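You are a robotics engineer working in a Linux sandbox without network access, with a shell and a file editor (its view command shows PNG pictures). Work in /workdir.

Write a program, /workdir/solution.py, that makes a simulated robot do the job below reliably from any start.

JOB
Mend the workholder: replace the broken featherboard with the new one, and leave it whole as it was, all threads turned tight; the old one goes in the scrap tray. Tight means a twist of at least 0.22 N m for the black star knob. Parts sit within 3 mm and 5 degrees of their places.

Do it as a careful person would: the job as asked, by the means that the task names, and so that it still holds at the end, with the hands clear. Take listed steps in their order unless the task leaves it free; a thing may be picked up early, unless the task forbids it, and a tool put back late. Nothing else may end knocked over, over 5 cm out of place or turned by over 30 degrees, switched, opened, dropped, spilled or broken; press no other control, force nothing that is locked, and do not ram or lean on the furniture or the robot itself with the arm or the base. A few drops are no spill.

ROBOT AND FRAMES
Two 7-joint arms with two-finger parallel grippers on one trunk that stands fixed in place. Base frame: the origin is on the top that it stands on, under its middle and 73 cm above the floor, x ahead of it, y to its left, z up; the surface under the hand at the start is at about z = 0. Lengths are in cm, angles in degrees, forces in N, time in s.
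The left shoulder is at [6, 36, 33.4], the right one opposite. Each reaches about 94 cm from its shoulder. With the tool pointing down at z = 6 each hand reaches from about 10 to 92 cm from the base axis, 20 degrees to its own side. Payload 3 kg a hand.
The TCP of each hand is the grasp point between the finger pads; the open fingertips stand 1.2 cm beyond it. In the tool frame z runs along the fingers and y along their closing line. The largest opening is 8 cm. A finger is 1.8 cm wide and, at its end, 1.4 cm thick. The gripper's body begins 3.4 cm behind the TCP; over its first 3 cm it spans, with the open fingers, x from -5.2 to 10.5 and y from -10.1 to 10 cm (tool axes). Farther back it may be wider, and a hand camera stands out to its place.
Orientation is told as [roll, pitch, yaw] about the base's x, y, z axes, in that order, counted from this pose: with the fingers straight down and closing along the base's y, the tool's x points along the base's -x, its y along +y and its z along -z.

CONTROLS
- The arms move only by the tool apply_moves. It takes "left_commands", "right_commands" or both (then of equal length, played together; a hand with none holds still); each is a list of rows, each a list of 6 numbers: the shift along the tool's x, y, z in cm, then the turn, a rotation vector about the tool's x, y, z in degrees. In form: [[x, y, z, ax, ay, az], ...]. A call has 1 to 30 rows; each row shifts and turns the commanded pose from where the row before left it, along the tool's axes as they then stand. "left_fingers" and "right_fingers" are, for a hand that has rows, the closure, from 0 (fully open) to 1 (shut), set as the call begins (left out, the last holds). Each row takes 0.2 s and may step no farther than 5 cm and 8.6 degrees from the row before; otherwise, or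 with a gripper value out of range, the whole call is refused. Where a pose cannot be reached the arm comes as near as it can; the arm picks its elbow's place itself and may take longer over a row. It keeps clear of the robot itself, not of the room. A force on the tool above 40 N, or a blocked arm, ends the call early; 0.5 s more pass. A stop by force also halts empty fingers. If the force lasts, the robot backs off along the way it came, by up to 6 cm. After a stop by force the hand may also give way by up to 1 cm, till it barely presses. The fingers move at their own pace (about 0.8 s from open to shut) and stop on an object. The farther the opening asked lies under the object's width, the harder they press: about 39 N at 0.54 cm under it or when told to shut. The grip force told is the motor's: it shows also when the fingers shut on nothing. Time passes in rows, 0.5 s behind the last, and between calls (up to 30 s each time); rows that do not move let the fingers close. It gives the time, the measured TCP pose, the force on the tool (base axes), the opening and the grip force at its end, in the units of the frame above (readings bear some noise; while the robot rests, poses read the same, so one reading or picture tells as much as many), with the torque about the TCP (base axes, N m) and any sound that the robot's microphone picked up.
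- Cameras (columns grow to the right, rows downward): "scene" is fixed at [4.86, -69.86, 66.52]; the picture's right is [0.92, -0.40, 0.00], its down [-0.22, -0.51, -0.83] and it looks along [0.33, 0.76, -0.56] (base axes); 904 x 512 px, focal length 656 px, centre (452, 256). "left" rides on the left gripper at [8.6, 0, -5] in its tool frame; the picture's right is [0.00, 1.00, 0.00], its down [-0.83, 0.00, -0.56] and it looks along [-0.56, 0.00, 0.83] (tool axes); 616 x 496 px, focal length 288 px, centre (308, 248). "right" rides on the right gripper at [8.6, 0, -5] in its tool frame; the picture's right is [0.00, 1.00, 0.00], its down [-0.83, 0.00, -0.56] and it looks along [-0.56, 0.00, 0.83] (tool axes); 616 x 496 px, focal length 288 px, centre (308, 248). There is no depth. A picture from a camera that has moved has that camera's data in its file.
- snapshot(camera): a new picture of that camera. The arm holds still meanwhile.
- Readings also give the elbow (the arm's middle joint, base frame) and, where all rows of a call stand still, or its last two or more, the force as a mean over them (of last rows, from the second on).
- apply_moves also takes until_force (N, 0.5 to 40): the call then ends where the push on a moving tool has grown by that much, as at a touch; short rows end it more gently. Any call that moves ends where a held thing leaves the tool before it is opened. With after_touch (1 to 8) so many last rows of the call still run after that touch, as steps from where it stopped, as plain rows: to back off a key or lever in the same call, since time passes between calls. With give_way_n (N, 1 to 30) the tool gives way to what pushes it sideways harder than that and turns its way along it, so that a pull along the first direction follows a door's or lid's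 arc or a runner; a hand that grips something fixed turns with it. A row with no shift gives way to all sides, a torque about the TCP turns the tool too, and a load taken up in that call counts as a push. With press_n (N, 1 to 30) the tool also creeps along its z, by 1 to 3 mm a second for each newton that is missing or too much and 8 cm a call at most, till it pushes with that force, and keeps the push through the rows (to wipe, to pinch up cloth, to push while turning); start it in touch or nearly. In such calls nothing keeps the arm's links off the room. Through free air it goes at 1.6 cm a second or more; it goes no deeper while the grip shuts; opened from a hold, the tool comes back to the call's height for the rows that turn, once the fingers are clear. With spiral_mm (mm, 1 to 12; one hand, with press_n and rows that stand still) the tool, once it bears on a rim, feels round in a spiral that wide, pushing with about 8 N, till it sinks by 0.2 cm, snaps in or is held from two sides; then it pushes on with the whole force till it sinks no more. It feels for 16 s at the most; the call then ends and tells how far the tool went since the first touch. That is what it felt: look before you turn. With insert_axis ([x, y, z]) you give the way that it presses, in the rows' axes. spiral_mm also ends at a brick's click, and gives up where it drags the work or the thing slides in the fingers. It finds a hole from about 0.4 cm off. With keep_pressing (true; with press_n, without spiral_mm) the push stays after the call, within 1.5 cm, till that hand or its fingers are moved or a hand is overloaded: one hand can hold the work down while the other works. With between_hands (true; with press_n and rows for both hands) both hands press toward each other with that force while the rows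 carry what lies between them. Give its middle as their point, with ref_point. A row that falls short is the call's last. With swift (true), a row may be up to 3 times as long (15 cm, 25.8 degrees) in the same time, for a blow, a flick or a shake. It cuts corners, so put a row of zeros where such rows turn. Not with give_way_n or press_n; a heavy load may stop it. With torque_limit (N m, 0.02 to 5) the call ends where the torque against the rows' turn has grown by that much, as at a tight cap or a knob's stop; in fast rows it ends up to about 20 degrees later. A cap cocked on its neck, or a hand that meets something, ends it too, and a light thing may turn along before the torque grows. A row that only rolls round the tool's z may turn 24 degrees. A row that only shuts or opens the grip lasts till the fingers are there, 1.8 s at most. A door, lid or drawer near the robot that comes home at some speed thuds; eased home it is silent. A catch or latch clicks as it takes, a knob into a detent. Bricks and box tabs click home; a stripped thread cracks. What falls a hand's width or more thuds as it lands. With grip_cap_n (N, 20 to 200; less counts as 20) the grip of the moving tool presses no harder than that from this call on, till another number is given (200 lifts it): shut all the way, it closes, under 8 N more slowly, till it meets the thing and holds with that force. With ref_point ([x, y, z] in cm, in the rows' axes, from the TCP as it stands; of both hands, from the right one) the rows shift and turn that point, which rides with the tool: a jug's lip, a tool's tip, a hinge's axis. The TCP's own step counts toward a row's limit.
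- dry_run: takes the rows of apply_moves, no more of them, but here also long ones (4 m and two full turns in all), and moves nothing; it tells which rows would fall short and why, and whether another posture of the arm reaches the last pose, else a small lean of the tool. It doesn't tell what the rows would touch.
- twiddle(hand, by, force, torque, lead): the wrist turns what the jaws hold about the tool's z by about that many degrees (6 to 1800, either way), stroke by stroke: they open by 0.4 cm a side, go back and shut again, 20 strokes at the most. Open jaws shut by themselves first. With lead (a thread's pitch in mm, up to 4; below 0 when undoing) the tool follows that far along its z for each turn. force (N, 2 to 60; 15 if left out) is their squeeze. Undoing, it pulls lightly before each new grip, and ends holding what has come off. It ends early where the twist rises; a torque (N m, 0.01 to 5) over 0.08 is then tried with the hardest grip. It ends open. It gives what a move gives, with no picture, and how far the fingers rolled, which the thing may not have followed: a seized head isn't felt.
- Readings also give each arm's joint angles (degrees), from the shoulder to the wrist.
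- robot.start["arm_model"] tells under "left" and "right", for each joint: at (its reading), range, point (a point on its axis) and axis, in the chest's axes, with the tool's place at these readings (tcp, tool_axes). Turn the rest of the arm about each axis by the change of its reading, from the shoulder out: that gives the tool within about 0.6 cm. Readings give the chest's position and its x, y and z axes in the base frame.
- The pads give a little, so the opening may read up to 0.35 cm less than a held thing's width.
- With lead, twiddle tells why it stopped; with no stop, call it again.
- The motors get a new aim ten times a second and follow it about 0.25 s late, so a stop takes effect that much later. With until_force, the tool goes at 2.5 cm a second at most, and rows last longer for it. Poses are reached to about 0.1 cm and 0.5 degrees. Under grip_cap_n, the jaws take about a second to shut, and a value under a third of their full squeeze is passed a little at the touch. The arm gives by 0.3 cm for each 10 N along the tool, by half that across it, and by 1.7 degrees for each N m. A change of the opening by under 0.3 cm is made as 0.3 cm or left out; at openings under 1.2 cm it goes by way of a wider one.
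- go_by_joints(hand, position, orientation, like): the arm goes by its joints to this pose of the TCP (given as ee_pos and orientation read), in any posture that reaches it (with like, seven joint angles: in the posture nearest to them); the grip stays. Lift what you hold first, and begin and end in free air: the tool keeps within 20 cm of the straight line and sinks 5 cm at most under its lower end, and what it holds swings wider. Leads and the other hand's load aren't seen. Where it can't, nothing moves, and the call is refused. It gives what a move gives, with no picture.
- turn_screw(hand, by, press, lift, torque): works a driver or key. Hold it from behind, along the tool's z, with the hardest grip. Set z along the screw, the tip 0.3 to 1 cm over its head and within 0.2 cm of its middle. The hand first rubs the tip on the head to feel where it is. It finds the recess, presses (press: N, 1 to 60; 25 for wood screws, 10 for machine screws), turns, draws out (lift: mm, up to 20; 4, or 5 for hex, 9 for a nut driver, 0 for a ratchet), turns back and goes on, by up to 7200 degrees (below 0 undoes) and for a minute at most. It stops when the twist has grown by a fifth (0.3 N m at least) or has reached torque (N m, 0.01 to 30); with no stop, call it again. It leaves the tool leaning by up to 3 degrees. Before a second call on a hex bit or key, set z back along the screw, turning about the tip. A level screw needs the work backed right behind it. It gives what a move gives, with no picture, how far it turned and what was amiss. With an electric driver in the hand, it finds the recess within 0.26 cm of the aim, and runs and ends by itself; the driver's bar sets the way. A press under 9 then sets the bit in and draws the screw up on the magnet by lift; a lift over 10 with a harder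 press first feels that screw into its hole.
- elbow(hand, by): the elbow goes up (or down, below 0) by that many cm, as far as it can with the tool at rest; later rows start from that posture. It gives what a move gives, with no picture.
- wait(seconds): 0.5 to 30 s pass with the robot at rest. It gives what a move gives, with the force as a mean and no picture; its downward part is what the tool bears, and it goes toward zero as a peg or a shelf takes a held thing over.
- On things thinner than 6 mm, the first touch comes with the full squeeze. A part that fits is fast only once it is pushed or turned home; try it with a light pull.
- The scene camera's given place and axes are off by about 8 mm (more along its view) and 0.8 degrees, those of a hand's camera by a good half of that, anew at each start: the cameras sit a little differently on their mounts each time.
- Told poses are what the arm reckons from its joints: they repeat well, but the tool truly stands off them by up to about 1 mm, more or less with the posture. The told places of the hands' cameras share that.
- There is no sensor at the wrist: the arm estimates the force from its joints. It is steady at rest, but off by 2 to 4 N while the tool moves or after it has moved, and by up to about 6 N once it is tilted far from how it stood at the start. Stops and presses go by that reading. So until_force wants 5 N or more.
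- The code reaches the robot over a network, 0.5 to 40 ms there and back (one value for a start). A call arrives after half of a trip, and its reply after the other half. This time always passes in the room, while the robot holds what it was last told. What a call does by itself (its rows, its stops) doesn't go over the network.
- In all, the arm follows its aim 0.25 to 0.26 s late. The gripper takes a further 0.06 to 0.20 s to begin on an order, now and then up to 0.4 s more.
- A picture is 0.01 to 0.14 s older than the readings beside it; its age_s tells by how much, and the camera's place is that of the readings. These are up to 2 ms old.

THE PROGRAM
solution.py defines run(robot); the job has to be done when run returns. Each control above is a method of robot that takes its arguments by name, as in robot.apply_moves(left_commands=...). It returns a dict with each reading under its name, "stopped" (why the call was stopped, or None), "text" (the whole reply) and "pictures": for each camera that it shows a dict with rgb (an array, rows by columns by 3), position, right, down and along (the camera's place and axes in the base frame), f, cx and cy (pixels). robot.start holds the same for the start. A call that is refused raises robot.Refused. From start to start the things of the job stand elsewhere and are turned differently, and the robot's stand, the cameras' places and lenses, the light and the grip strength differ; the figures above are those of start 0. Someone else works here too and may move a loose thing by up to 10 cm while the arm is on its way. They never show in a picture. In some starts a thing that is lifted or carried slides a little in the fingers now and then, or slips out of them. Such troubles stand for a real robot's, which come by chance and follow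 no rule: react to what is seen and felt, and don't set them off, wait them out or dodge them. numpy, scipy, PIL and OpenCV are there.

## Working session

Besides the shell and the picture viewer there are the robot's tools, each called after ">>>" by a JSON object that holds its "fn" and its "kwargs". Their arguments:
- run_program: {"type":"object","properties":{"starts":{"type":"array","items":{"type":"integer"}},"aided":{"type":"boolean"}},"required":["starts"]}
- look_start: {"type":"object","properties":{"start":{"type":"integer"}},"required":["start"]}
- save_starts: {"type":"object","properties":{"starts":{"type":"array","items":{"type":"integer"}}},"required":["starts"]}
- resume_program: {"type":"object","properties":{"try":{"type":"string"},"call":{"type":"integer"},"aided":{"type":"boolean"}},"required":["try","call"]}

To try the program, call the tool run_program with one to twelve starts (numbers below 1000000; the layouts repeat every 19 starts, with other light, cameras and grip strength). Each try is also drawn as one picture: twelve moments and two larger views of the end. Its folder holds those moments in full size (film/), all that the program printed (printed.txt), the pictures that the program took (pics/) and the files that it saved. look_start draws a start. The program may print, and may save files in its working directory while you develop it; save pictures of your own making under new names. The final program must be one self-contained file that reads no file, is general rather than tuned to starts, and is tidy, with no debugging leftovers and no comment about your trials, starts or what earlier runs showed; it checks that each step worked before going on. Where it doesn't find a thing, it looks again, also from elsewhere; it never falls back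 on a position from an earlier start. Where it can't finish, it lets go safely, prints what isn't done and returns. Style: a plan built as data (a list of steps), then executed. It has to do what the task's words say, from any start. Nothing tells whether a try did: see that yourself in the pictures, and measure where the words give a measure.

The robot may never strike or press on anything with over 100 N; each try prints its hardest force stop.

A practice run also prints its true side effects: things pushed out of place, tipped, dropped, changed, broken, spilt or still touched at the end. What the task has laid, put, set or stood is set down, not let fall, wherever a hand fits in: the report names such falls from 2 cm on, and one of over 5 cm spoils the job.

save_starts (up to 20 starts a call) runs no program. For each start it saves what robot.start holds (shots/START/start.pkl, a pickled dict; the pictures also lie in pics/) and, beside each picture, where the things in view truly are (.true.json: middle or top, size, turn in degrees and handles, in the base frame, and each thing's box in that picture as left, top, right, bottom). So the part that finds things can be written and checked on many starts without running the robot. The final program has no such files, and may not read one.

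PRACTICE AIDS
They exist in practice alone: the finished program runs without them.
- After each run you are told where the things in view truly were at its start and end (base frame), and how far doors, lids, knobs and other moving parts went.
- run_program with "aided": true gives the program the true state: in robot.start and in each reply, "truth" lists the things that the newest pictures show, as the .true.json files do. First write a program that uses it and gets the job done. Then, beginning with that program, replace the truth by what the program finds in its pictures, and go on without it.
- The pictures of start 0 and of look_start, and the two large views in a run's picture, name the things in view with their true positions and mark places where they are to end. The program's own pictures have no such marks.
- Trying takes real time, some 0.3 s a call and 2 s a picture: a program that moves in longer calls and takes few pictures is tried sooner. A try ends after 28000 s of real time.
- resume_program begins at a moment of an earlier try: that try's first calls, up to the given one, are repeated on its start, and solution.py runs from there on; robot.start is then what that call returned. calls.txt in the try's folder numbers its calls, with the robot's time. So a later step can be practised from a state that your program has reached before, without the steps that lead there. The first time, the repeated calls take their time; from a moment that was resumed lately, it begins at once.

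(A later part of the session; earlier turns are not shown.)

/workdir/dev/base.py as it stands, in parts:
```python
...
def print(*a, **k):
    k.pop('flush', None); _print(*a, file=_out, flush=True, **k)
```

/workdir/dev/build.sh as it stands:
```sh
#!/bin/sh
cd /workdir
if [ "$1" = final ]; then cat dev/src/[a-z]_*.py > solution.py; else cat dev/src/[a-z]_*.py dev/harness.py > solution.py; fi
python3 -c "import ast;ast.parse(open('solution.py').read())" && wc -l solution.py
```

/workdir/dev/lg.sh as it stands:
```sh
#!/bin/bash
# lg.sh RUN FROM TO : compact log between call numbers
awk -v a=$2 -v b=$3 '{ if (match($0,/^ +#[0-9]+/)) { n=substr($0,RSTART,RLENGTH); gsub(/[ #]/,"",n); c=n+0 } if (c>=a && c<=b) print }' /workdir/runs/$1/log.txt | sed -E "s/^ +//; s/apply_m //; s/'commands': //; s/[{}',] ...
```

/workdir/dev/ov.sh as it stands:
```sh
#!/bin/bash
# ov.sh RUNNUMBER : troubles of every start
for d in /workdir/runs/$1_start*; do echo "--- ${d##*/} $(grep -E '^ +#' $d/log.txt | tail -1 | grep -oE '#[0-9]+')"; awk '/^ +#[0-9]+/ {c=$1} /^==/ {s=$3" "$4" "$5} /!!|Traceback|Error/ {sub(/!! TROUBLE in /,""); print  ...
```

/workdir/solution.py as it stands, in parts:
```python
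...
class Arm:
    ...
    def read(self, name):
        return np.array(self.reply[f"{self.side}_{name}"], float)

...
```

```bash
cd /workdir; N=5 dev/ov.sh 029 | cut -c1-140; for d in runs/02[89]_start*; do echo -n "${d##*start}:$(grep -c 'rose to the torque' $d/log.txt) "; done; echo; grep -h twiddle runs/029_start99/log.txt | sed -E "s/ q \[[^]]*\]//; s/[{}',]//g" | cut -c1-420; grep -A1 twiddle runs/029_start99/log.txt | grep ' X ' | cut -c1-300
```

```text
--- 029_start88 #458
--- 029_start89 #489
  #317 [fit front washer] take front washer studs : the fingers did not get the front washer, or not it alone
--- 029_start90 #458
  #230 [fit new fb] take new fb studs : the fingers did not get the new fb, or not it alone
--- 029_start91 #432
--- 029_start92 #483
--- 029_start93 #497
  #236 [fit new fb] !! REFUSED go_by_joints it found no way there; nothing moved
  #237 [fit new fb] set_down left table  : the left hand did not arrive
  #237 [fit new fb] !! REFUSED go_by_joints it found no way there; nothing moved
  #238 [fit new fb] set_down left table  : the left hand did not arrive
  #403 [screw_on rear knob] take rear knob studs : the rear knob left the fingers
--- 029_start94 #458
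  #266 [fit orange fb] take orange fb studs : something is in the way of the orange fb
--- 029_start95 #482
  #217 [scrap broken fb] take broken fb tray : the broken fb left the fingers
--- 029_start96 #503
  #340 [fit rear washer] take rear washer studs : the fingers did not get the rear washer, or not it alone
--- 029_start97 #508
  #252 [fit new fb] take new fb studs : something is in the way of the new fb
--- 029_start98 #487
  #203 [put_aside spacer call] take spacer table : the spacer left the fingers
--- 029_start99 #513
  #147 [put_aside rear washer] take rear washer table : the rear washer left the fingers
  #261 [fit new fb] take new fb studs : the new fb left the fingers
  #272 [fit new fb] !! REFUSED go_by_joints it found no way there; nothing moved
  #314 [fit orange fb] take orange fb studs : the fingers did not get the orange fb, or not it alone
76:4 77:4 78:4 79:4 80:4 81:4 82:4 83:4 84:4 85:4 86:4 87:4 88:4 89:4 90:4 91:4 92:4 93:4 94:4 95:4 96:4 97:4 98:4 99:4 
    #448 twiddle l by: 480.0 force: 30.0 lead: 1.25 torque: 0.5 t1128.3 [22.62 0.66 9.66] [0.0 -0.2 -45.1] F [0.3 -0.3 0.2] Mz 0.05 w 5.74 STOP the twist at the wrist rose to the torque asked for
    #509 twiddle l by: 480.0 force: 30.0 lead: 1.25 torque: 0.5 t1266.8 [28.36 6.35 9.68] [-0.1 0.5 12.3] F [1.1 -0.3 0.1] Mz -0.08 w 5.74 STOP the twist at the wrist rose to the torque asked for
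      X ['fingers rolled: 11.0', 'strokes: 2', 'stopped: the twist at the wrist rose to the torque asked for']
      X ['fingers rolled: 11.0', 'strokes: 2', 'stopped: the twist at the wrist rose to the torque asked for']
```

```bash
cd /workdir; Q=1 W=260 dev/lg.sh 029_start93 232 246 | grep -v -E 'search|^T '; grep -h -B2 -A4 'REFUSED' runs/029_start99/log.txt runs/028_start87/log.txt | grep -E '^ +#|REFUSED' | sed -E "s/[{}',]//g; s/ F \[.*\] Mz//" | cut -c1-220 | head -14
```

```text
#232 l 6 t492.8 [30.24 -33.01 4.97] [-0.1 -0.1 146.1] F [0.7 -0.1 0.3] w 6.71 q [68 54 4 78 -4 48 -141] 
#233 l 9 uf: 9 t495.1 [30.28 -33.09 1.76] [-0.1 -0.1 146.1] F [1.9 -1 0] w 6.71 q [69 58 3 76 -3 46 -142] 
#234 l 1 fingers: 1 t496.5 [30.29 -33.08 1.75] [-0.1 0 146.1] F [2.1 -0.8 0.5] w 5.38 q [69 58 3 76 -3 46 -142] 
#235 l 10 t499.1 [30.28 -33.1 13.57] [-0.1 0 146.1] F [1.4 -2.8 -1] w 5.38 q [68 46 3 80 -3 55 -142] 
?? crossing options 18 cost 6.38 legs 1
#236 l 9 t503.8 [30.4 -33.08 38.07] [-0.1 0 146.1] F [2 -1.4 -1.8] w 5.38 q [68 37 4 58 -3 85 -142] 
!! REFUSED go_by_joints it found no way there; nothing moved
#237 l 30 t504.5 [30.82 -32.82 38.01] [-0.1 0 146.6] F [1.2 -1.4 -1.6] w 5.38 q [68 36 4 59 -3 85 -142] 
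X [left hand out of reach approached as far as the arm can: row 1 (row 1: the arm would meet the other arm; short by 2.2 cm and 3 degrees)]
!! TROUBLE in set_down left table  : the left hand did not arrive
!! REFUSED go_by_joints it found no way there; nothing moved
#238 l 30 t506.2 [30.83 -32.83 38.06] [-0.1 0.1 146.6] F [0.9 -1.2 -1.8] w 5.38 q [68 36 4 59 -3 85 -142] 
X [left hand out of reach approached as far as the arm can: row 1 (row 1: the arm would meet the other arm; short by 2.8 cm and 3 degrees)]
!! TROUBLE in set_down left table  : the left hand did not arrive
#239 go_by_j l position: [31.54 -34.95 13.5] like: [70 50 0 71 0 58 67] t512.2 [31.57 -34.95 13.48] [0 0.3 -3.3] F [1.6 -3.3 -0.6] w 5.38 q [70 50 1 71 -0 59 67] 
#240 l 30 uf: 7 t518.8 [31.55 -34.97 4.5] [0 0.3 -3.4] F [1.1 -1.5 -1.4] w 5.38 q [70 59 1 69 -0 52 67] 
#241 l 15 uf: 7 t521.7 [31.52 -34.98 1.77] [0 -0.1 -3.4] F [2.6 -2.6 -0.2] w 5.38 q [70 62 0 67 -1 50 67] STOP r12 touch
#242 l 1 fingers: 0.17 t522.8 [31.5 -34.98 1.76] [0 -0.1 -3.4] F [1.7 -2.5 -0.8] w 6.67 q [70 62 0 67 -1 50 67] 
#243 l 5 t524.3 [31.49 -34.87 13.54] [0 -0.1 -3.4] F [1.6 -1.8 -1.7] w 6.67 q [70 50 1 72 -1 58 67] 
#244 go_by_j l position: [22.34 -20.92 24] like: [74 13 -0 115 -0 51 -49] t535.5 [22.31 -20.91 23.98] [0.3 0.1 -122.7] F [0.8 -0.9 -0.3] w 6.67 q [70 13 5 116 -2 51 -48] 
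#245 snap s026
#246 go_by_j l position: [20.07 -13.6 24] like: [74 1 0 132 -0 47 -39] t541.4 [20.1 -13.6 23.99] [0.1 -0.3 -113] F [2.3 -0.8 0.4] w 6.67 q [69 1 5 132 0 47 -39] 
    #272 apply_m r commands: 1 fingers: 0.16 t711.3 [13.82 11.64 13.49] [0.0 0.0 -132.1] 0.25 w 6.71 q [74.0 9.0 7.0 141.0 -2.0 30.0 -146.0] 
!! REFUSED go_by_joints it found no way there; nothing moved
    #273 apply_m r commands: 6 t713.7 [8.89 11.65 13.49] [0.0 0.0 -132.1] 0.1 w 6.71 q [60.0 9.0 26.0 142.0 -8.0 30.0 -136.0] 
    #274 apply_m r commands: 6 t715.5 [8.87 11.73 5.01] [0.0 0.0 -132.1] 0.21 w 6.71 q [60.0 24.0 23.0 139.0 -27.0 20.0 -122.0] 
    #275 apply_m r commands: 9 until_force: 9.0 t717.8 [8.9 11.7 1.73] [0.0 0.0 -132.1] 0.24 w 6.71 q [63.0 29.0 18.0 137.0 -32.0 17.0 -118.0] 
    #276 apply_m r commands: 1 fingers: 1.0 t719.2 [8.9 11.71 1.74] [-0.1 0.0 -132.1] 0.36 w 5.35 q [63.0 29.0 18.0 137.0 -32.0 17.0 -118.0] 
!! REFUSED go_by_joints it found no way there; nothing moved
    #285 apply_m r commands: 12 t614.4 [30.95 32.25 13.52] [0.1 0.0 159.1] -0.05 w 7.99 q [58.0 46.0 16.0 81.0 -14.0 55.0 -82.0] 
    #286 snap s045
```

```bash
cd /workdir; dev/build.sh final; python3 - <<'E'
import ast,re,collections
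src=open('solution.py').read(); t=ast.parse(src)
words=collections.Counter(re.findall(r'[A-Za-z_]\w*',src))
defs=[n.name for n in ast.walk(t) if isinstance(n,(ast.FunctionDef,ast.ClassDef))]
defs+=[x.id for n in t.body if isinstance(n,ast.Assign) for x in ast.walk(n.targets[0]) if isinstance(x,ast.Name)]
defs+=[a.asname or a.name for n in t.body if isinstance(n,(ast.Import,ast.ImportFrom)) for a in n.names]
print('unused:',[d for d in defs if words[d]<2])
attrs=collections.Counter(n.attr for n in ast.walk(t) if isinstance(n,ast.Attribute) and isinstance(n.ctx,ast.Load))
print('attrs never read:',{n.attr for n in ast.walk(t) if isinstance(n,ast.Attribute) and isinstance(n.ctx,ast.Store) and not attrs[n.attr]})
for f in ast.walk(t):
    if isinstance(f,ast.FunctionDef):
        loads={n.id for n in ast.walk(f) if isinstance(n,ast.Name) and isinstance(n.ctx,ast.Load)}
        st={n.id for n in ast.walk(f) if isinstance(n,ast.Name) and isinstance(n.ctx,ast.Store)}|{a.arg for a in f.args.args}
        u=st-loads-{'_','self'}
        if u: print('unused local',f.name,u)
E
grep -nE "open\(|pickle|truth|print\(|sleep|TODO|trial|start [0-9]|layout|earlier|debug" solution.py; awk 'length>120' solution.py | wc -l; grep -n '#' solution.py | grep -v -- '-----' | cut -c1-130 | wc -l; sed -n '/    def haul/,/    def viewpoint/p' solution.py
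```

```text
2019 solution.py
unused: ['run']
attrs never read: set()
2017:            print(f"Stopped: {trouble}. Not done:", "; ".join(" ".join(rest) for rest in PLAN[number:]))
2019:    print("The workholder is mended.")
0
55
    def haul(self, part):
        """How to slide a hemmed-in part to where it can be taken: the arm, its pose on the part, and the shift."""
        middle, ground, facing = part.middle, self.ground_for(part, 22), heading(self.plate.frame[:, 0])
        points = middle + (part.kind.shape.points(part.frame) - middle) * (0.85, 0.85, 1)
        top = Ground(part.blocks(), middle, 8)
        blocks = {arm: self.blocks(part) + self.bounds(arm) for arm in self.arms}

        def hindrance(arm, tool, shift=(0, 0, 0)):
            return self.hindrance(arm, shifted(tool, *shift), 0, blocks[arm])

        hands = []
        for x, yaw, tilt in grid((0, 4, -4) if part.kind.size > 5 else [0], range(0, 360, 15), span(40, 10)):
            spot = middle + x * part.frame[:3, 0]
            tool = pose(*spot[:2], top.under(spot) + 1.4, facing + yaw, tilt) @ DOWN
            hands += [(hindrance(arm, tool) + 0.1 * abs(tilt) + 0.5 * abs(x) + 2 * (not arm.calibrated), (arm, tool))
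                      for arm in self.arms]
        hands, options = by_cost(hands)[:20], []
        for way, distance in grid(range(0, 360, 30), (1, 2, 4, 7, 10, 14, 20)):
            shift = distance * pose(yaw=facing + way)[:3, 0]
            lifts = ground.lift_for(points + np.linspace(0, shift, 20)[:, None])
            if lifts[1:].max() < max(lifts[0], 0) + 0.4:
                cost, hand = cheapest(hands, lambda hand: max(hindrance(*hand, shift / 2), hindrance(*hand, shift)))
                options += [(0.25 * distance + cost / 2, (*hand, shift))] if hand else []

        def taking(option):
            holds = self.holds(part, shifted(part.frame, *option[2]), False, 0)
            return holds[0].cost if holds else NO_WAY

        return cheapest(by_cost(options), taking)[1]

    def viewpoint(self, arm, thing, wish):
```

>>> {"fn": "run_program", "kwargs": {"starts": [100,101,102,103,104,105,106,107,108,109,110,111], "aided": false}}

```text
start 100: the program ran to its end; ended at 990 s after 466 calls; force stops 0; side effects: none; picture: runs/030_start100/film.png
truly, at the start (base frame, cm): new featherboard middle [41.5, -14.9, 0.7], turned -60.0 degrees; walnut spacer middle [40.5, 20.5, 4.2], turned -90.0 degrees; orange featherboard middle [40.5, 17.1, 5.9], turned -90.0 degrees; thick brass washer middle [40.5, 24.5, 7.0], turned -90.0 degrees; thick brass washer middle [40.5, 16.5, 7.0], turned -90.0 degrees; black star knob middle [40.5, 24.5, 8.7], turned -90.0 degrees; black star knob middle [40.5, 16.5, 8.7], turned -90.0 degrees; broken featherboard middle [40.5, 17.1, 2.5], turned -90.0 degrees; feather scrap top [35.3, 40.2, 0.4], turned -68.0 degrees; scrap tray middle [35.3, 40.2, 1.5], turned -68.0 degrees; featherboard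 leaflet middle [64.0, 26.2, 13.3], turned -90.0 degrees
truly, at the end (base frame, cm): new featherboard middle [40.5, 17.1, 2.5], turned -90.0 degrees; walnut spacer middle [40.4, 20.4, 4.2], turned -90.0 degrees; orange featherboard middle [40.5, 17.1, 5.9], turned -90.0 degrees; thick brass washer middle [40.4, 24.5, 7.0], turned -97.0 degrees; thick brass washer middle [40.4, 16.5, 7.0], turned -98.0 degrees; black star knob middle [40.5, 24.5, 8.7], turned -69.0 degrees; black star knob middle [40.5, 16.5, 8.7], turned -119.0 degrees; broken featherboard middle [35.1, 40.1, 1.1], turned -158.0 degrees; feather scrap top [35.3, 40.2, 0.4], turned -68.0 degrees
The workholder is mended.

start 101: the program ran to its end; ended at 961 s after 446 calls; force stops 0; side effects: none; picture: runs/030_start101/film.png
truly, at the start (base frame, cm): new featherboard middle [38.8, -21.7, 0.7], turned -75.0 degrees; walnut spacer middle [40.5, 10.5, 4.2], turned -90.0 degrees; orange featherboard middle [40.5, 7.1, 5.9], turned -90.0 degrees; thick brass washer middle [40.5, 14.5, 7.0], turned -90.0 degrees; thick brass washer middle [40.5, 6.5, 7.0], turned -90.0 degrees; black star knob middle [40.5, 14.5, 8.7], turned -90.0 degrees; black star knob middle [40.5, 6.5, 8.7], turned -90.0 degrees; broken featherboard middle [40.5, 7.1, 2.5], turned -90.0 degrees; feather scrap top [53.1, 32.4, 0.4], turned -95.0 degrees; featherboard leaflet middle [63.6, 1.5, 13.3], turned -94.0 degrees; scrap tray middle [53.1, 32.4, 1.5], turned -95.0 degrees
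truly, at the end (base frame, cm): new featherboard middle [40.6, 7.0, 2.5], turned -90.0 degrees; walnut spacer middle [40.5, 10.6, 4.2], turned -90.0 degrees; orange featherboard middle [40.5, 7.0, 5.9], turned -90.0 degrees; thick brass washer middle [40.4, 14.5, 7.0], turned -97.0 degrees; thick brass washer middle [40.5, 6.5, 7.0], turned -94.0 degrees; black star knob middle [40.5, 14.5, 8.7], turned -121.0 degrees; black star knob middle [40.5, 6.5, 8.7], turned -124.0 degrees; broken featherboard middle [53.1, 32.3, 1.1], turned -5.0 degrees; feather scrap top [53.1, 32.4, 0.4], turned -95.0 degrees
The workholder is mended.

start 102: the program ran to its end; ended at 1398 s after 558 calls; force stops 2, the hardest at 41 N; side effects: none; picture: runs/030_start102/film.png
truly, at the start (base frame, cm): new featherboard middle [20.7, 11.5, 0.7], turned 50.0 degrees; walnut spacer middle [35.5, 40.5, 4.2], turned -90.0 degrees; orange featherboard middle [35.5, 37.1, 5.9], turned -90.0 degrees; thick brass washer middle [35.5, 44.5, 7.0], turned -90.0 degrees; thick brass washer middle [35.5, 36.5, 7.0], turned -90.0 degrees; black star knob middle [35.5, 44.5, 8.7], turned -90.0 degrees; black star knob middle [35.5, 36.5, 8.7], turned -90.0 degrees; broken featherboard middle [35.5, 37.1, 2.5], turned -90.0 degrees; featherboard leaflet middle [59.2, 44.4, 13.3], turned -91.0 degrees; scrap tray middle [21.7, 65.9, 1.5], turned -56.0 degrees
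truly, at the end (base frame, cm): new featherboard middle [35.5, 37.0, 2.5], turned -90.0 degrees; walnut spacer middle [35.5, 40.4, 4.2], turned -90.0 degrees; orange featherboard middle [35.5, 37.1, 5.9], turned -90.0 degrees; thick brass washer middle [35.5, 44.4, 7.0], turned 23.0 degrees; thick brass washer middle [35.5, 36.6, 7.0], turned -128.0 degrees; black star knob middle [35.5, 44.5, 8.7], turned -61.0 degrees; black star knob middle [35.5, 36.5, 8.7], turned -8.0 degrees; broken featherboard middle [21.9, 66.1, 1.1], turned -146.0 degrees; feather scrap top [21.7, 65.9, 0.4], turned -56.0 degrees
The workholder is mended.

start 103: the program ran to its end; ended at 968 s after 454 calls; force stops 0; side effects: none; picture: runs/030_start103/film.png
truly, at the start (base frame, cm): new featherboard middle [34.2, -27.4, 0.7], turned 164.0 degrees; walnut spacer middle [40.5, -4.5, 4.2], turned -90.0 degrees; orange featherboard middle [40.5, -7.9, 5.9], turned -90.0 degrees; thick brass washer middle [40.5, -0.5, 7.0], turned -90.0 degrees; thick brass washer middle [40.5, -8.5, 7.0], turned -90.0 degrees; black star knob middle [40.5, -0.5, 8.7], turned -90.0 degrees; black star knob middle [40.5, -8.5, 8.7], turned -90.0 degrees; broken featherboard middle [40.5, -7.9, 2.5], turned -90.0 degrees; feather scrap top [26.7, 17.8, 0.4], turned -87.0 degrees; featherboard leaflet middle [60.6, -8.4, 13.3], turned -77.0 degrees; scrap tray middle [26.7, 17.8, 1.5], turned -87.0 degrees
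truly, at the end (base frame, cm): new featherboard middle [40.6, -8.0, 2.5], turned -89.0 degrees; walnut spacer middle [40.6, -4.5, 4.2], turned -90.0 degrees; orange featherboard middle [40.5, -7.9, 5.9], turned -90.0 degrees; thick brass washer middle [40.6, -0.5, 7.0], turned -98.0 degrees; thick brass washer middle [40.6, -8.5, 7.0], turned -97.0 degrees; black star knob middle [40.5, -0.5, 8.7], turned 56.0 degrees; black star knob middle [40.5, -8.5, 8.7], turned -125.0 degrees; broken featherboard middle [27.1, 17.8, 1.1], turned -177.0 degrees; feather scrap top [26.7, 17.8, 0.4], turned -87.0 degrees
The workholder is mended.

start 104: the program ran to its end; ended at 1112 s after 472 calls; force stops 0; side effects: none; picture: runs/030_start104/film.png
truly, at the start (base frame, cm): new featherboard middle [19.6, -15.2, 0.7], turned 140.0 degrees; walnut spacer middle [32.5, 10.6, 4.2], turned -135.0 degrees; orange featherboard middle [30.1, 8.2, 5.9], turned -135.0 degrees; thick brass washer middle [35.4, 13.4, 7.0], turned -135.0 degrees; thick brass washer middle [29.7, 7.8, 7.0], turned -135.0 degrees; black star knob middle [35.4, 13.4, 8.7], turned -135.0 degrees; black star knob middle [29.7, 7.8, 8.7], turned -135.0 degrees; broken featherboard middle [30.1, 8.2, 2.5], turned -135.0 degrees; feather scrap top [52.6, 34.3, 0.4], turned -138.0 degrees; featherboard leaflet middle [51.9, -6.4, 13.3], turned -133.0 degrees; scrap tray middle [52.6, 34.3, 1.5], turned -138.0 degrees
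truly, at the end (base frame, cm): new featherboard middle [30.1, 8.2, 2.5], turned -136.0 degrees; walnut spacer middle [32.5, 10.5, 4.2], turned -135.0 degrees; orange featherboard middle [30.1, 8.2, 5.9], turned -135.0 degrees; thick brass washer middle [35.4, 13.4, 7.0], turned -134.0 degrees; thick brass washer middle [29.8, 7.8, 7.0], turned -135.0 degrees; black star knob middle [35.4, 13.4, 8.7], turned 142.0 degrees; black star knob middle [29.7, 7.8, 8.7], turned -31.0 degrees; broken featherboard middle [52.8, 34.3, 1.1], turned -48.0 degrees
The workholder is mended.

start 105: the program ran to its end; ended at 1039 s after 468 calls; force stops 0; side effects: none; picture: runs/030_start105/film.png
truly, at the start (base frame, cm): new featherboard middle [43.6, -35.0, 0.7], turned -158.0 degrees; walnut spacer middle [40.5, -4.5, 4.2], turned -90.0 degrees; orange featherboard middle [40.5, -7.9, 5.9], turned -90.0 degrees; thick brass washer middle [40.5, -0.5, 7.0], turned -90.0 degrees; thick brass washer middle [40.5, -8.5, 7.0], turned -90.0 degrees; black star knob middle [40.5, -0.5, 8.7], turned -90.0 degrees; black star knob middle [40.5, -8.5, 8.7], turned -90.0 degrees; broken featherboard middle [40.5, -7.9, 2.5], turned -90.0 degrees; feather scrap top [40.4, 17.8, 0.4], turned -108.0 degrees; featherboard leaflet middle [68.1, -3.4, 13.3], turned -90.0 degrees; scrap tray middle [40.4, 17.8, 1.5], turned -108.0 degrees
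truly, at the end (base frame, cm): new featherboard middle [40.5, -7.8, 2.5], turned -89.0 degrees; walnut spacer middle [40.5, -4.4, 4.2], turned -90.0 degrees; orange featherboard middle [40.6, -7.9, 5.9], turned -90.0 degrees; thick brass washer middle [40.5, -0.5, 7.0], turned -67.0 degrees; thick brass washer middle [40.6, -8.5, 7.0], turned -98.0 degrees; black star knob middle [40.5, -0.5, 8.7], turned 56.0 degrees; black star knob middle [40.5, -8.5, 8.7], turned 117.0 degrees; broken featherboard middle [40.5, 17.8, 1.1], turned -18.0 degrees; feather scrap top [40.4, 17.8, 0.4], turned -108.0 degrees
The workholder is mended.

start 106: the program ran to its end; ended at 1059 s after 471 calls; force stops 0; side effects: none; picture: runs/030_start106/film.png
truly, at the start (base frame, cm): new featherboard middle [27.7, 33.6, 0.7], turned 159.0 degrees; walnut spacer middle [53.7, 31.8, 4.2], turned -135.0 degrees; orange featherboard middle [51.3, 29.4, 5.9], turned -135.0 degrees; thick brass washer middle [56.6, 34.6, 7.0], turned -135.0 degrees; thick brass washer middle [50.9, 29.0, 7.0], turned -135.0 degrees; black star knob middle [56.6, 34.6, 8.7], turned -135.0 degrees; black star knob middle [50.9, 29.0, 8.7], turned -135.0 degrees; broken featherboard middle [51.3, 29.4, 2.5], turned -135.0 degrees; feather scrap top [71.9, 56.3, 0.4], turned -124.0 degrees; featherboard leaflet middle [62.4, 13.4, 13.3], turned -138.0 degrees
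truly, at the end (base frame, cm): new featherboard middle [51.4, 29.4, 2.5], turned -135.0 degrees; orange featherboard middle [51.3, 29.5, 5.9], turned -135.0 degrees; thick brass washer middle [56.5, 34.6, 7.0], turned -143.0 degrees; thick brass washer middle [50.9, 29.0, 7.0], turned 21.0 degrees; black star knob middle [56.6, 34.6, 8.7], turned 10.0 degrees; black star knob middle [50.9, 29.0, 8.7], turned 11.0 degrees; broken featherboard middle [72.1, 56.4, 1.1], turned -34.0 degrees; feather scrap top [71.9, 56.3, 0.4], turned -124.0 degrees
The workholder is mended.

start 107: the program ran to its end; ended at 1051 s after 488 calls; force stops 0; side effects: none; picture: runs/030_start107/film.png
truly, at the start (base frame, cm): new featherboard middle [26.6, -11.0, 0.7], turned 81.0 degrees; walnut spacer middle [40.5, -4.5, 4.2], turned -90.0 degrees; orange featherboard middle [40.5, -7.9, 5.9], turned -90.0 degrees; thick brass washer middle [40.5, -0.5, 7.0], turned -90.0 degrees; thick brass washer middle [40.5, -8.5, 7.0], turned -90.0 degrees; black star knob middle [40.5, -0.5, 8.7], turned -90.0 degrees; black star knob middle [40.5, -8.5, 8.7], turned -90.0 degrees; broken featherboard middle [40.5, -7.9, 2.5], turned -90.0 degrees; feather scrap top [37.1, 18.2, 0.4], turned -88.0 degrees; featherboard leaflet middle [65.7, -19.2, 13.3], turned -87.0 degrees; scrap tray middle [37.1, 18.2, 1.5], turned -88.0 degrees
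truly, at the end (base frame, cm): new featherboard middle [40.5, -8.0, 2.5], turned -90.0 degrees; walnut spacer middle [40.5, -4.5, 4.2], turned -90.0 degrees; orange featherboard middle [40.6, -8.0, 5.9], turned -90.0 degrees; thick brass washer middle [40.4, -0.5, 7.0], turned -97.0 degrees; thick brass washer middle [40.5, -8.5, 7.0], turned -98.0 degrees; black star knob middle [40.5, -0.5, 8.7], turned 112.0 degrees; black star knob middle [40.5, -8.5, 8.7], turned 59.0 degrees; broken featherboard middle [37.2, 17.9, 1.1], turned -179.0 degrees; feather scrap top [37.1, 18.2, 0.4], turned -88.0 degrees
The workholder is mended.

start 108: the program ran to its end; ended at 992 s after 463 calls; force stops 0; side effects: none; picture: runs/030_start108/film.png
truly, at the start (base frame, cm): new featherboard middle [20.2, 20.1, 0.7], turned 46.0 degrees; walnut spacer middle [40.5, 45.5, 4.2], turned -90.0 degrees; orange featherboard middle [40.5, 42.1, 5.9], turned -90.0 degrees; thick brass washer middle [40.5, 49.5, 7.0], turned -90.0 degrees; thick brass washer middle [40.5, 41.5, 7.0], turned -90.0 degrees; black star knob middle [40.5, 49.5, 8.7], turned -90.0 degrees; black star knob middle [40.5, 41.5, 8.7], turned -90.0 degrees; broken featherboard middle [40.5, 42.1, 2.5], turned -90.0 degrees; feather scrap top [28.7, 73.4, 0.4], turned -78.0 degrees; featherboard leaflet middle [60.0, 40.4, 13.3], turned -95.0 degrees; scrap tray middle [28.7, 73.4, 1.5], turned -78.0 degrees
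truly, at the end (base frame, cm): orange featherboard middle [40.5, 42.0, 5.9], turned -90.0 degrees; thick brass washer middle [40.5, 49.4, 7.0], turned -53.0 degrees; black star knob middle [40.5, 49.5, 8.7], turned -162.0 degrees; black star knob middle [40.5, 41.5, 8.7], turned 54.0 degrees; broken featherboard middle [28.8, 73.3, 1.1], turned 11.0 degrees; feather scrap top [28.7, 73.4, 0.4], turned -78.0 degrees
The workholder is mended.

start 109: the program ran to its end; ended at 1029 s after 468 calls; force stops 0; side effects: none; picture: runs/030_start109/film.png
truly, at the start (base frame, cm): new featherboard middle [24.4, -13.5, 0.7], turned -65.0 degrees; walnut spacer middle [40.5, 5.5, 4.2], turned -90.0 degrees; orange featherboard middle [40.5, 2.1, 5.9], turned -90.0 degrees; thick brass washer middle [40.5, 9.5, 7.0], turned -90.0 degrees; thick brass washer middle [40.5, 1.5, 7.0], turned -90.0 degrees; black star knob middle [40.5, 9.5, 8.7], turned -90.0 degrees; black star knob middle [40.5, 1.5, 8.7], turned -90.0 degrees; broken featherboard middle [40.5, 2.1, 2.5], turned -90.0 degrees; featherboard leaflet middle [66.6, 7.5, 13.3], turned -88.0 degrees; scrap tray middle [40.0, 35.0, 1.5], turned -91.0 degrees
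truly, at the end (base frame, cm): new featherboard middle [40.5, 2.0, 2.5], turned -89.0 degrees; walnut spacer middle [40.5, 5.5, 4.2], turned -90.0 degrees; orange featherboard middle [40.6, 2.2, 5.9], turned -90.0 degrees; thick brass washer middle [40.5, 9.5, 7.0], turned -97.0 degrees; thick brass washer middle [40.5, 1.6, 7.0], turned 141.0 degrees; black star knob middle [40.5, 9.5, 8.7], turned 116.0 degrees; black star knob middle [40.5, 1.5, 8.7], turned 119.0 degrees; broken featherboard middle [40.0, 35.0, 1.1], turned -1.0 degrees; feather scrap top [40.0, 35.0, 0.4], turned -91.0 degrees
The workholder is mended.

start 110: the program ran to its end; ended at 931 s after 429 calls; force stops 0; side effects: none; picture: runs/030_start110/film.png
truly, at the start (base frame, cm): new featherboard middle [37.3, -0.7, 0.7], turned 31.0 degrees; walnut spacer middle [40.5, 25.5, 4.2], turned -90.0 degrees; orange featherboard middle [40.5, 22.1, 5.9], turned -90.0 degrees; thick brass washer middle [40.5, 29.5, 7.0], turned -90.0 degrees; thick brass washer middle [40.5, 21.5, 7.0], turned -90.0 degrees; black star knob middle [40.5, 29.5, 8.7], turned -90.0 degrees; black star knob middle [40.5, 21.5, 8.7], turned -90.0 degrees; broken featherboard middle [40.5, 22.1, 2.5], turned -90.0 degrees; feather scrap top [30.1, 55.0, 0.4], turned -114.0 degrees; featherboard leaflet middle [65.1, 11.2, 13.3], turned -91.0 degrees; scrap tray middle [30.1, 55.0, 1.5], turned -114.0 degrees
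truly, at the end (base frame, cm): new featherboard middle [40.5, 22.0, 2.5], turned -90.0 degrees; walnut spacer middle [40.5, 25.5, 4.2], turned -90.0 degrees; orange featherboard middle [40.6, 22.1, 5.9], turned -90.0 degrees; thick brass washer middle [40.4, 29.4, 7.0], turned -24.0 degrees; thick brass washer middle [40.6, 21.4, 7.0], turned -19.0 degrees; black star knob middle [40.5, 29.5, 8.7], turned 57.0 degrees; black star knob middle [40.5, 21.5, 8.7], turned 54.0 degrees; broken featherboard middle [30.1, 55.0, 1.1], turned -24.0 degrees; feather scrap top [30.1, 55.0, 0.4], turned -114.0 degrees
The workholder is mended.

start 111: the program ran to its end; ended at 992 s after 463 calls; force stops 0; side effects: none; picture: runs/030_start111/film.png
truly, at the start (base frame, cm): new featherboard middle [28.1, -30.0, 0.7], turned 82.0 degrees; orange featherboard middle [40.5, -7.9, 5.9], turned -90.0 degrees; thick brass washer middle [40.5, -0.5, 7.0], turned -90.0 degrees; thick brass washer middle [40.5, -8.5, 7.0], turned -90.0 degrees; black star knob middle [40.5, -0.5, 8.7], turned -90.0 degrees; black star knob middle [40.5, -8.5, 8.7], turned -90.0 degrees; broken featherboard middle [40.5, -7.9, 2.5], turned -90.0 degrees; feather scrap top [27.0, 20.4, 0.4], turned -77.0 degrees; featherboard leaflet middle [60.7, -9.7, 13.3], turned -84.0 degrees
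truly, at the end (base frame, cm): new featherboard middle [40.5, -7.9, 2.5], turned -90.0 degrees; walnut spacer middle [40.6, -4.4, 4.2], turned -90.0 degrees; orange featherboard middle [40.5, -7.9, 5.9], turned -90.0 degrees; thick brass washer middle [40.6, -0.5, 7.0], turned -91.0 degrees; thick brass washer middle [40.5, -8.4, 7.0], turned -98.0 degrees; black star knob middle [40.5, -0.5, 8.7], turned 117.0 degrees; black star knob middle [40.5, -8.5, 8.7], turned 56.0 degrees; broken featherboard middle [27.3, 20.4, 1.1], turned -167.0 degrees; feather scrap top [27.0, 20.4, 0.4], turned -77.0 degrees
The workholder is mended.
```

```bash
cd /workdir; cp solution.py dev/final_v1.py; head -c 600 runs/030_start102/calls.txt; echo; grep -i -E "twiddle|limit|left the tool" runs/030_start102/calls.txt | cut -c1-220 | head; ls runs/030_start108 runs/030_start108/pics | tail -8 | tr '\n' ' '; python3 - <<'E'
import cv2,glob,numpy as np
ims=[]
for s in (106,108):
    f=sorted(glob.glob(f'runs/030_start{s}/pics/*.png'))
    ims+= [cv2.imread(x) for x in (f[-4],f[-1])]
cv2.imwrite('m.png',np.vstack([np.hstack(ims[:2]),np.hstack(ims[2:])]))
E
```

```text
1 2.3 s go_by_joints
2 4.5 s go_by_joints
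3 4.5 s snapshot
4 7.3 s snapshot
5 32.1 s go_by_joints
6 32.1 s snapshot
7 36.9 s go_by_joints
8 36.9 s snapshot
9 44.4 s go_by_joints
10 44.4 s snapshot
11 51.3 s go_by_joints
12 51.3 s snapshot
13 56.4 s go_by_joints
14 56.5 s snapshot
15 65.8 s go_by_joints
16 65.8 s snapshot
17 94.2 s go_by_joints
18 94.2 s snapshot
19 98.0 s apply_moves
20 99.1 s go_by_joints
21 100.0 s apply_moves
22 101.9 s apply_moves
23 103.2 s apply_moves
24 104.3 s apply_moves
25 105.4 s apply_moves
26 108.1 s apply_moves
27 109.5 s apply_moves
28 112.2 s apply_moves
29 113
475 1186.4 s twiddle
479 1231.1 s twiddle
553 1390.2 s twiddle
447_left.json 447_left.png 449_left.json 449_left.png 457_left.json 457_left.png 513_left.json 513_left.png 
```

View /workdir/runs/030_start108/film.png

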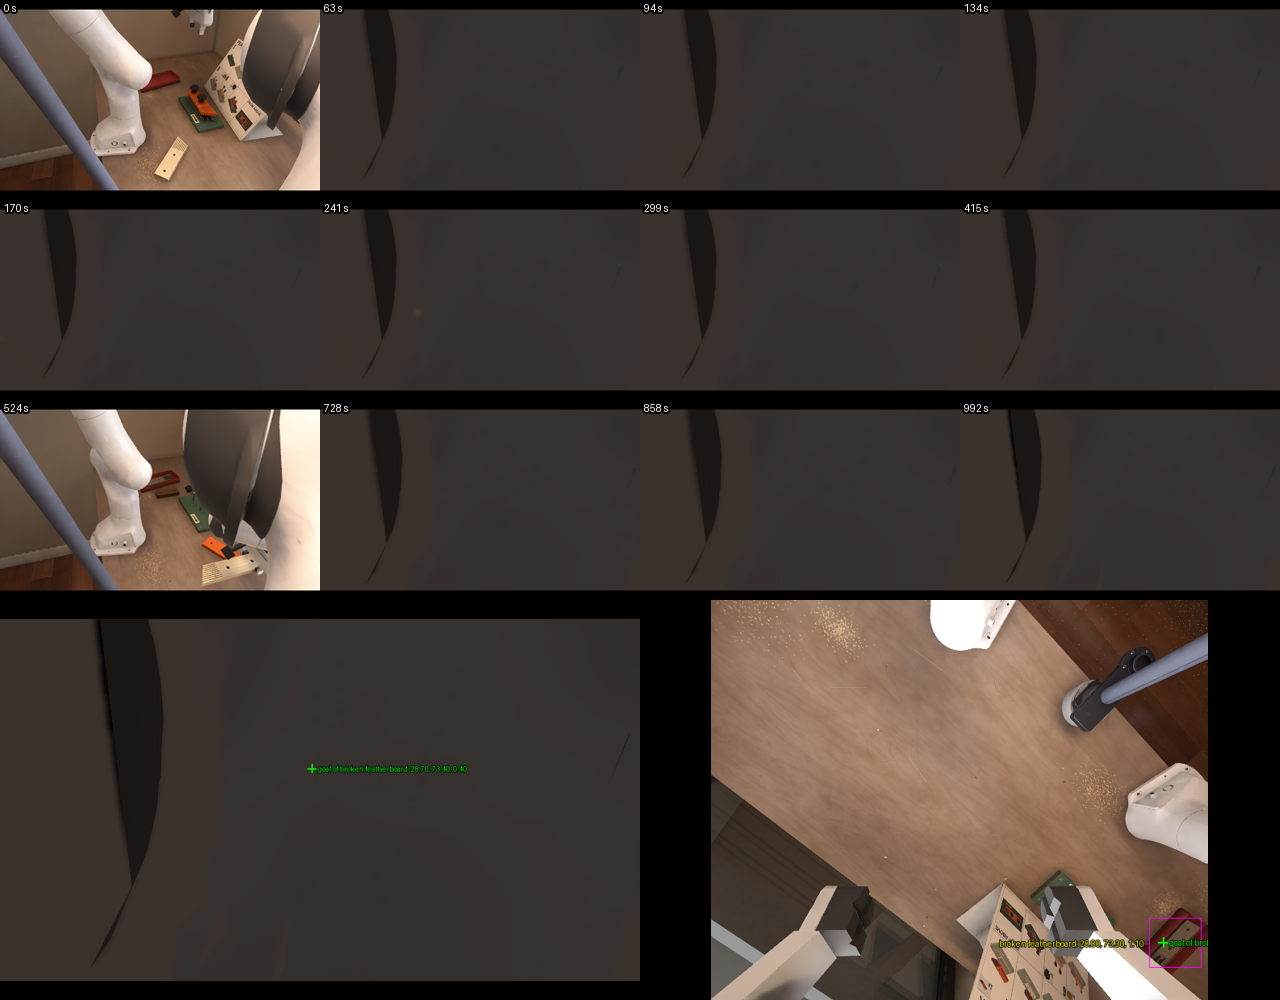

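View /workdir/m.png

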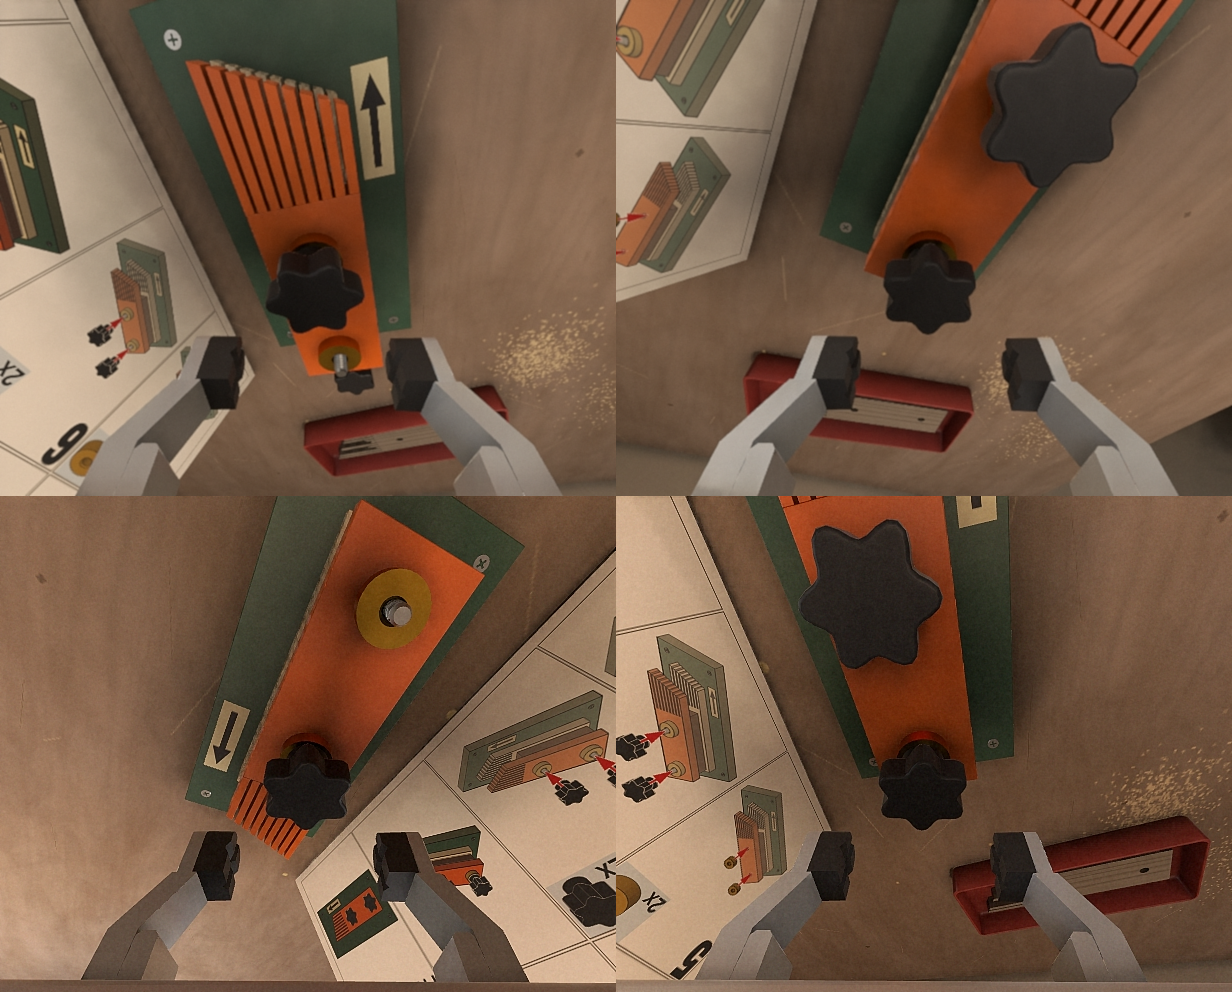

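```bash
cd /workdir && ls && cmp solution.py dev/final_v1.py && echo same && ls -d */ | head -50
```

```text
dev
layouts.txt
m.png
m0.png
m1.png
pics
runs
shots
solution.py
start0
same
dev/
pics/
runs/
shots/
start0/
```

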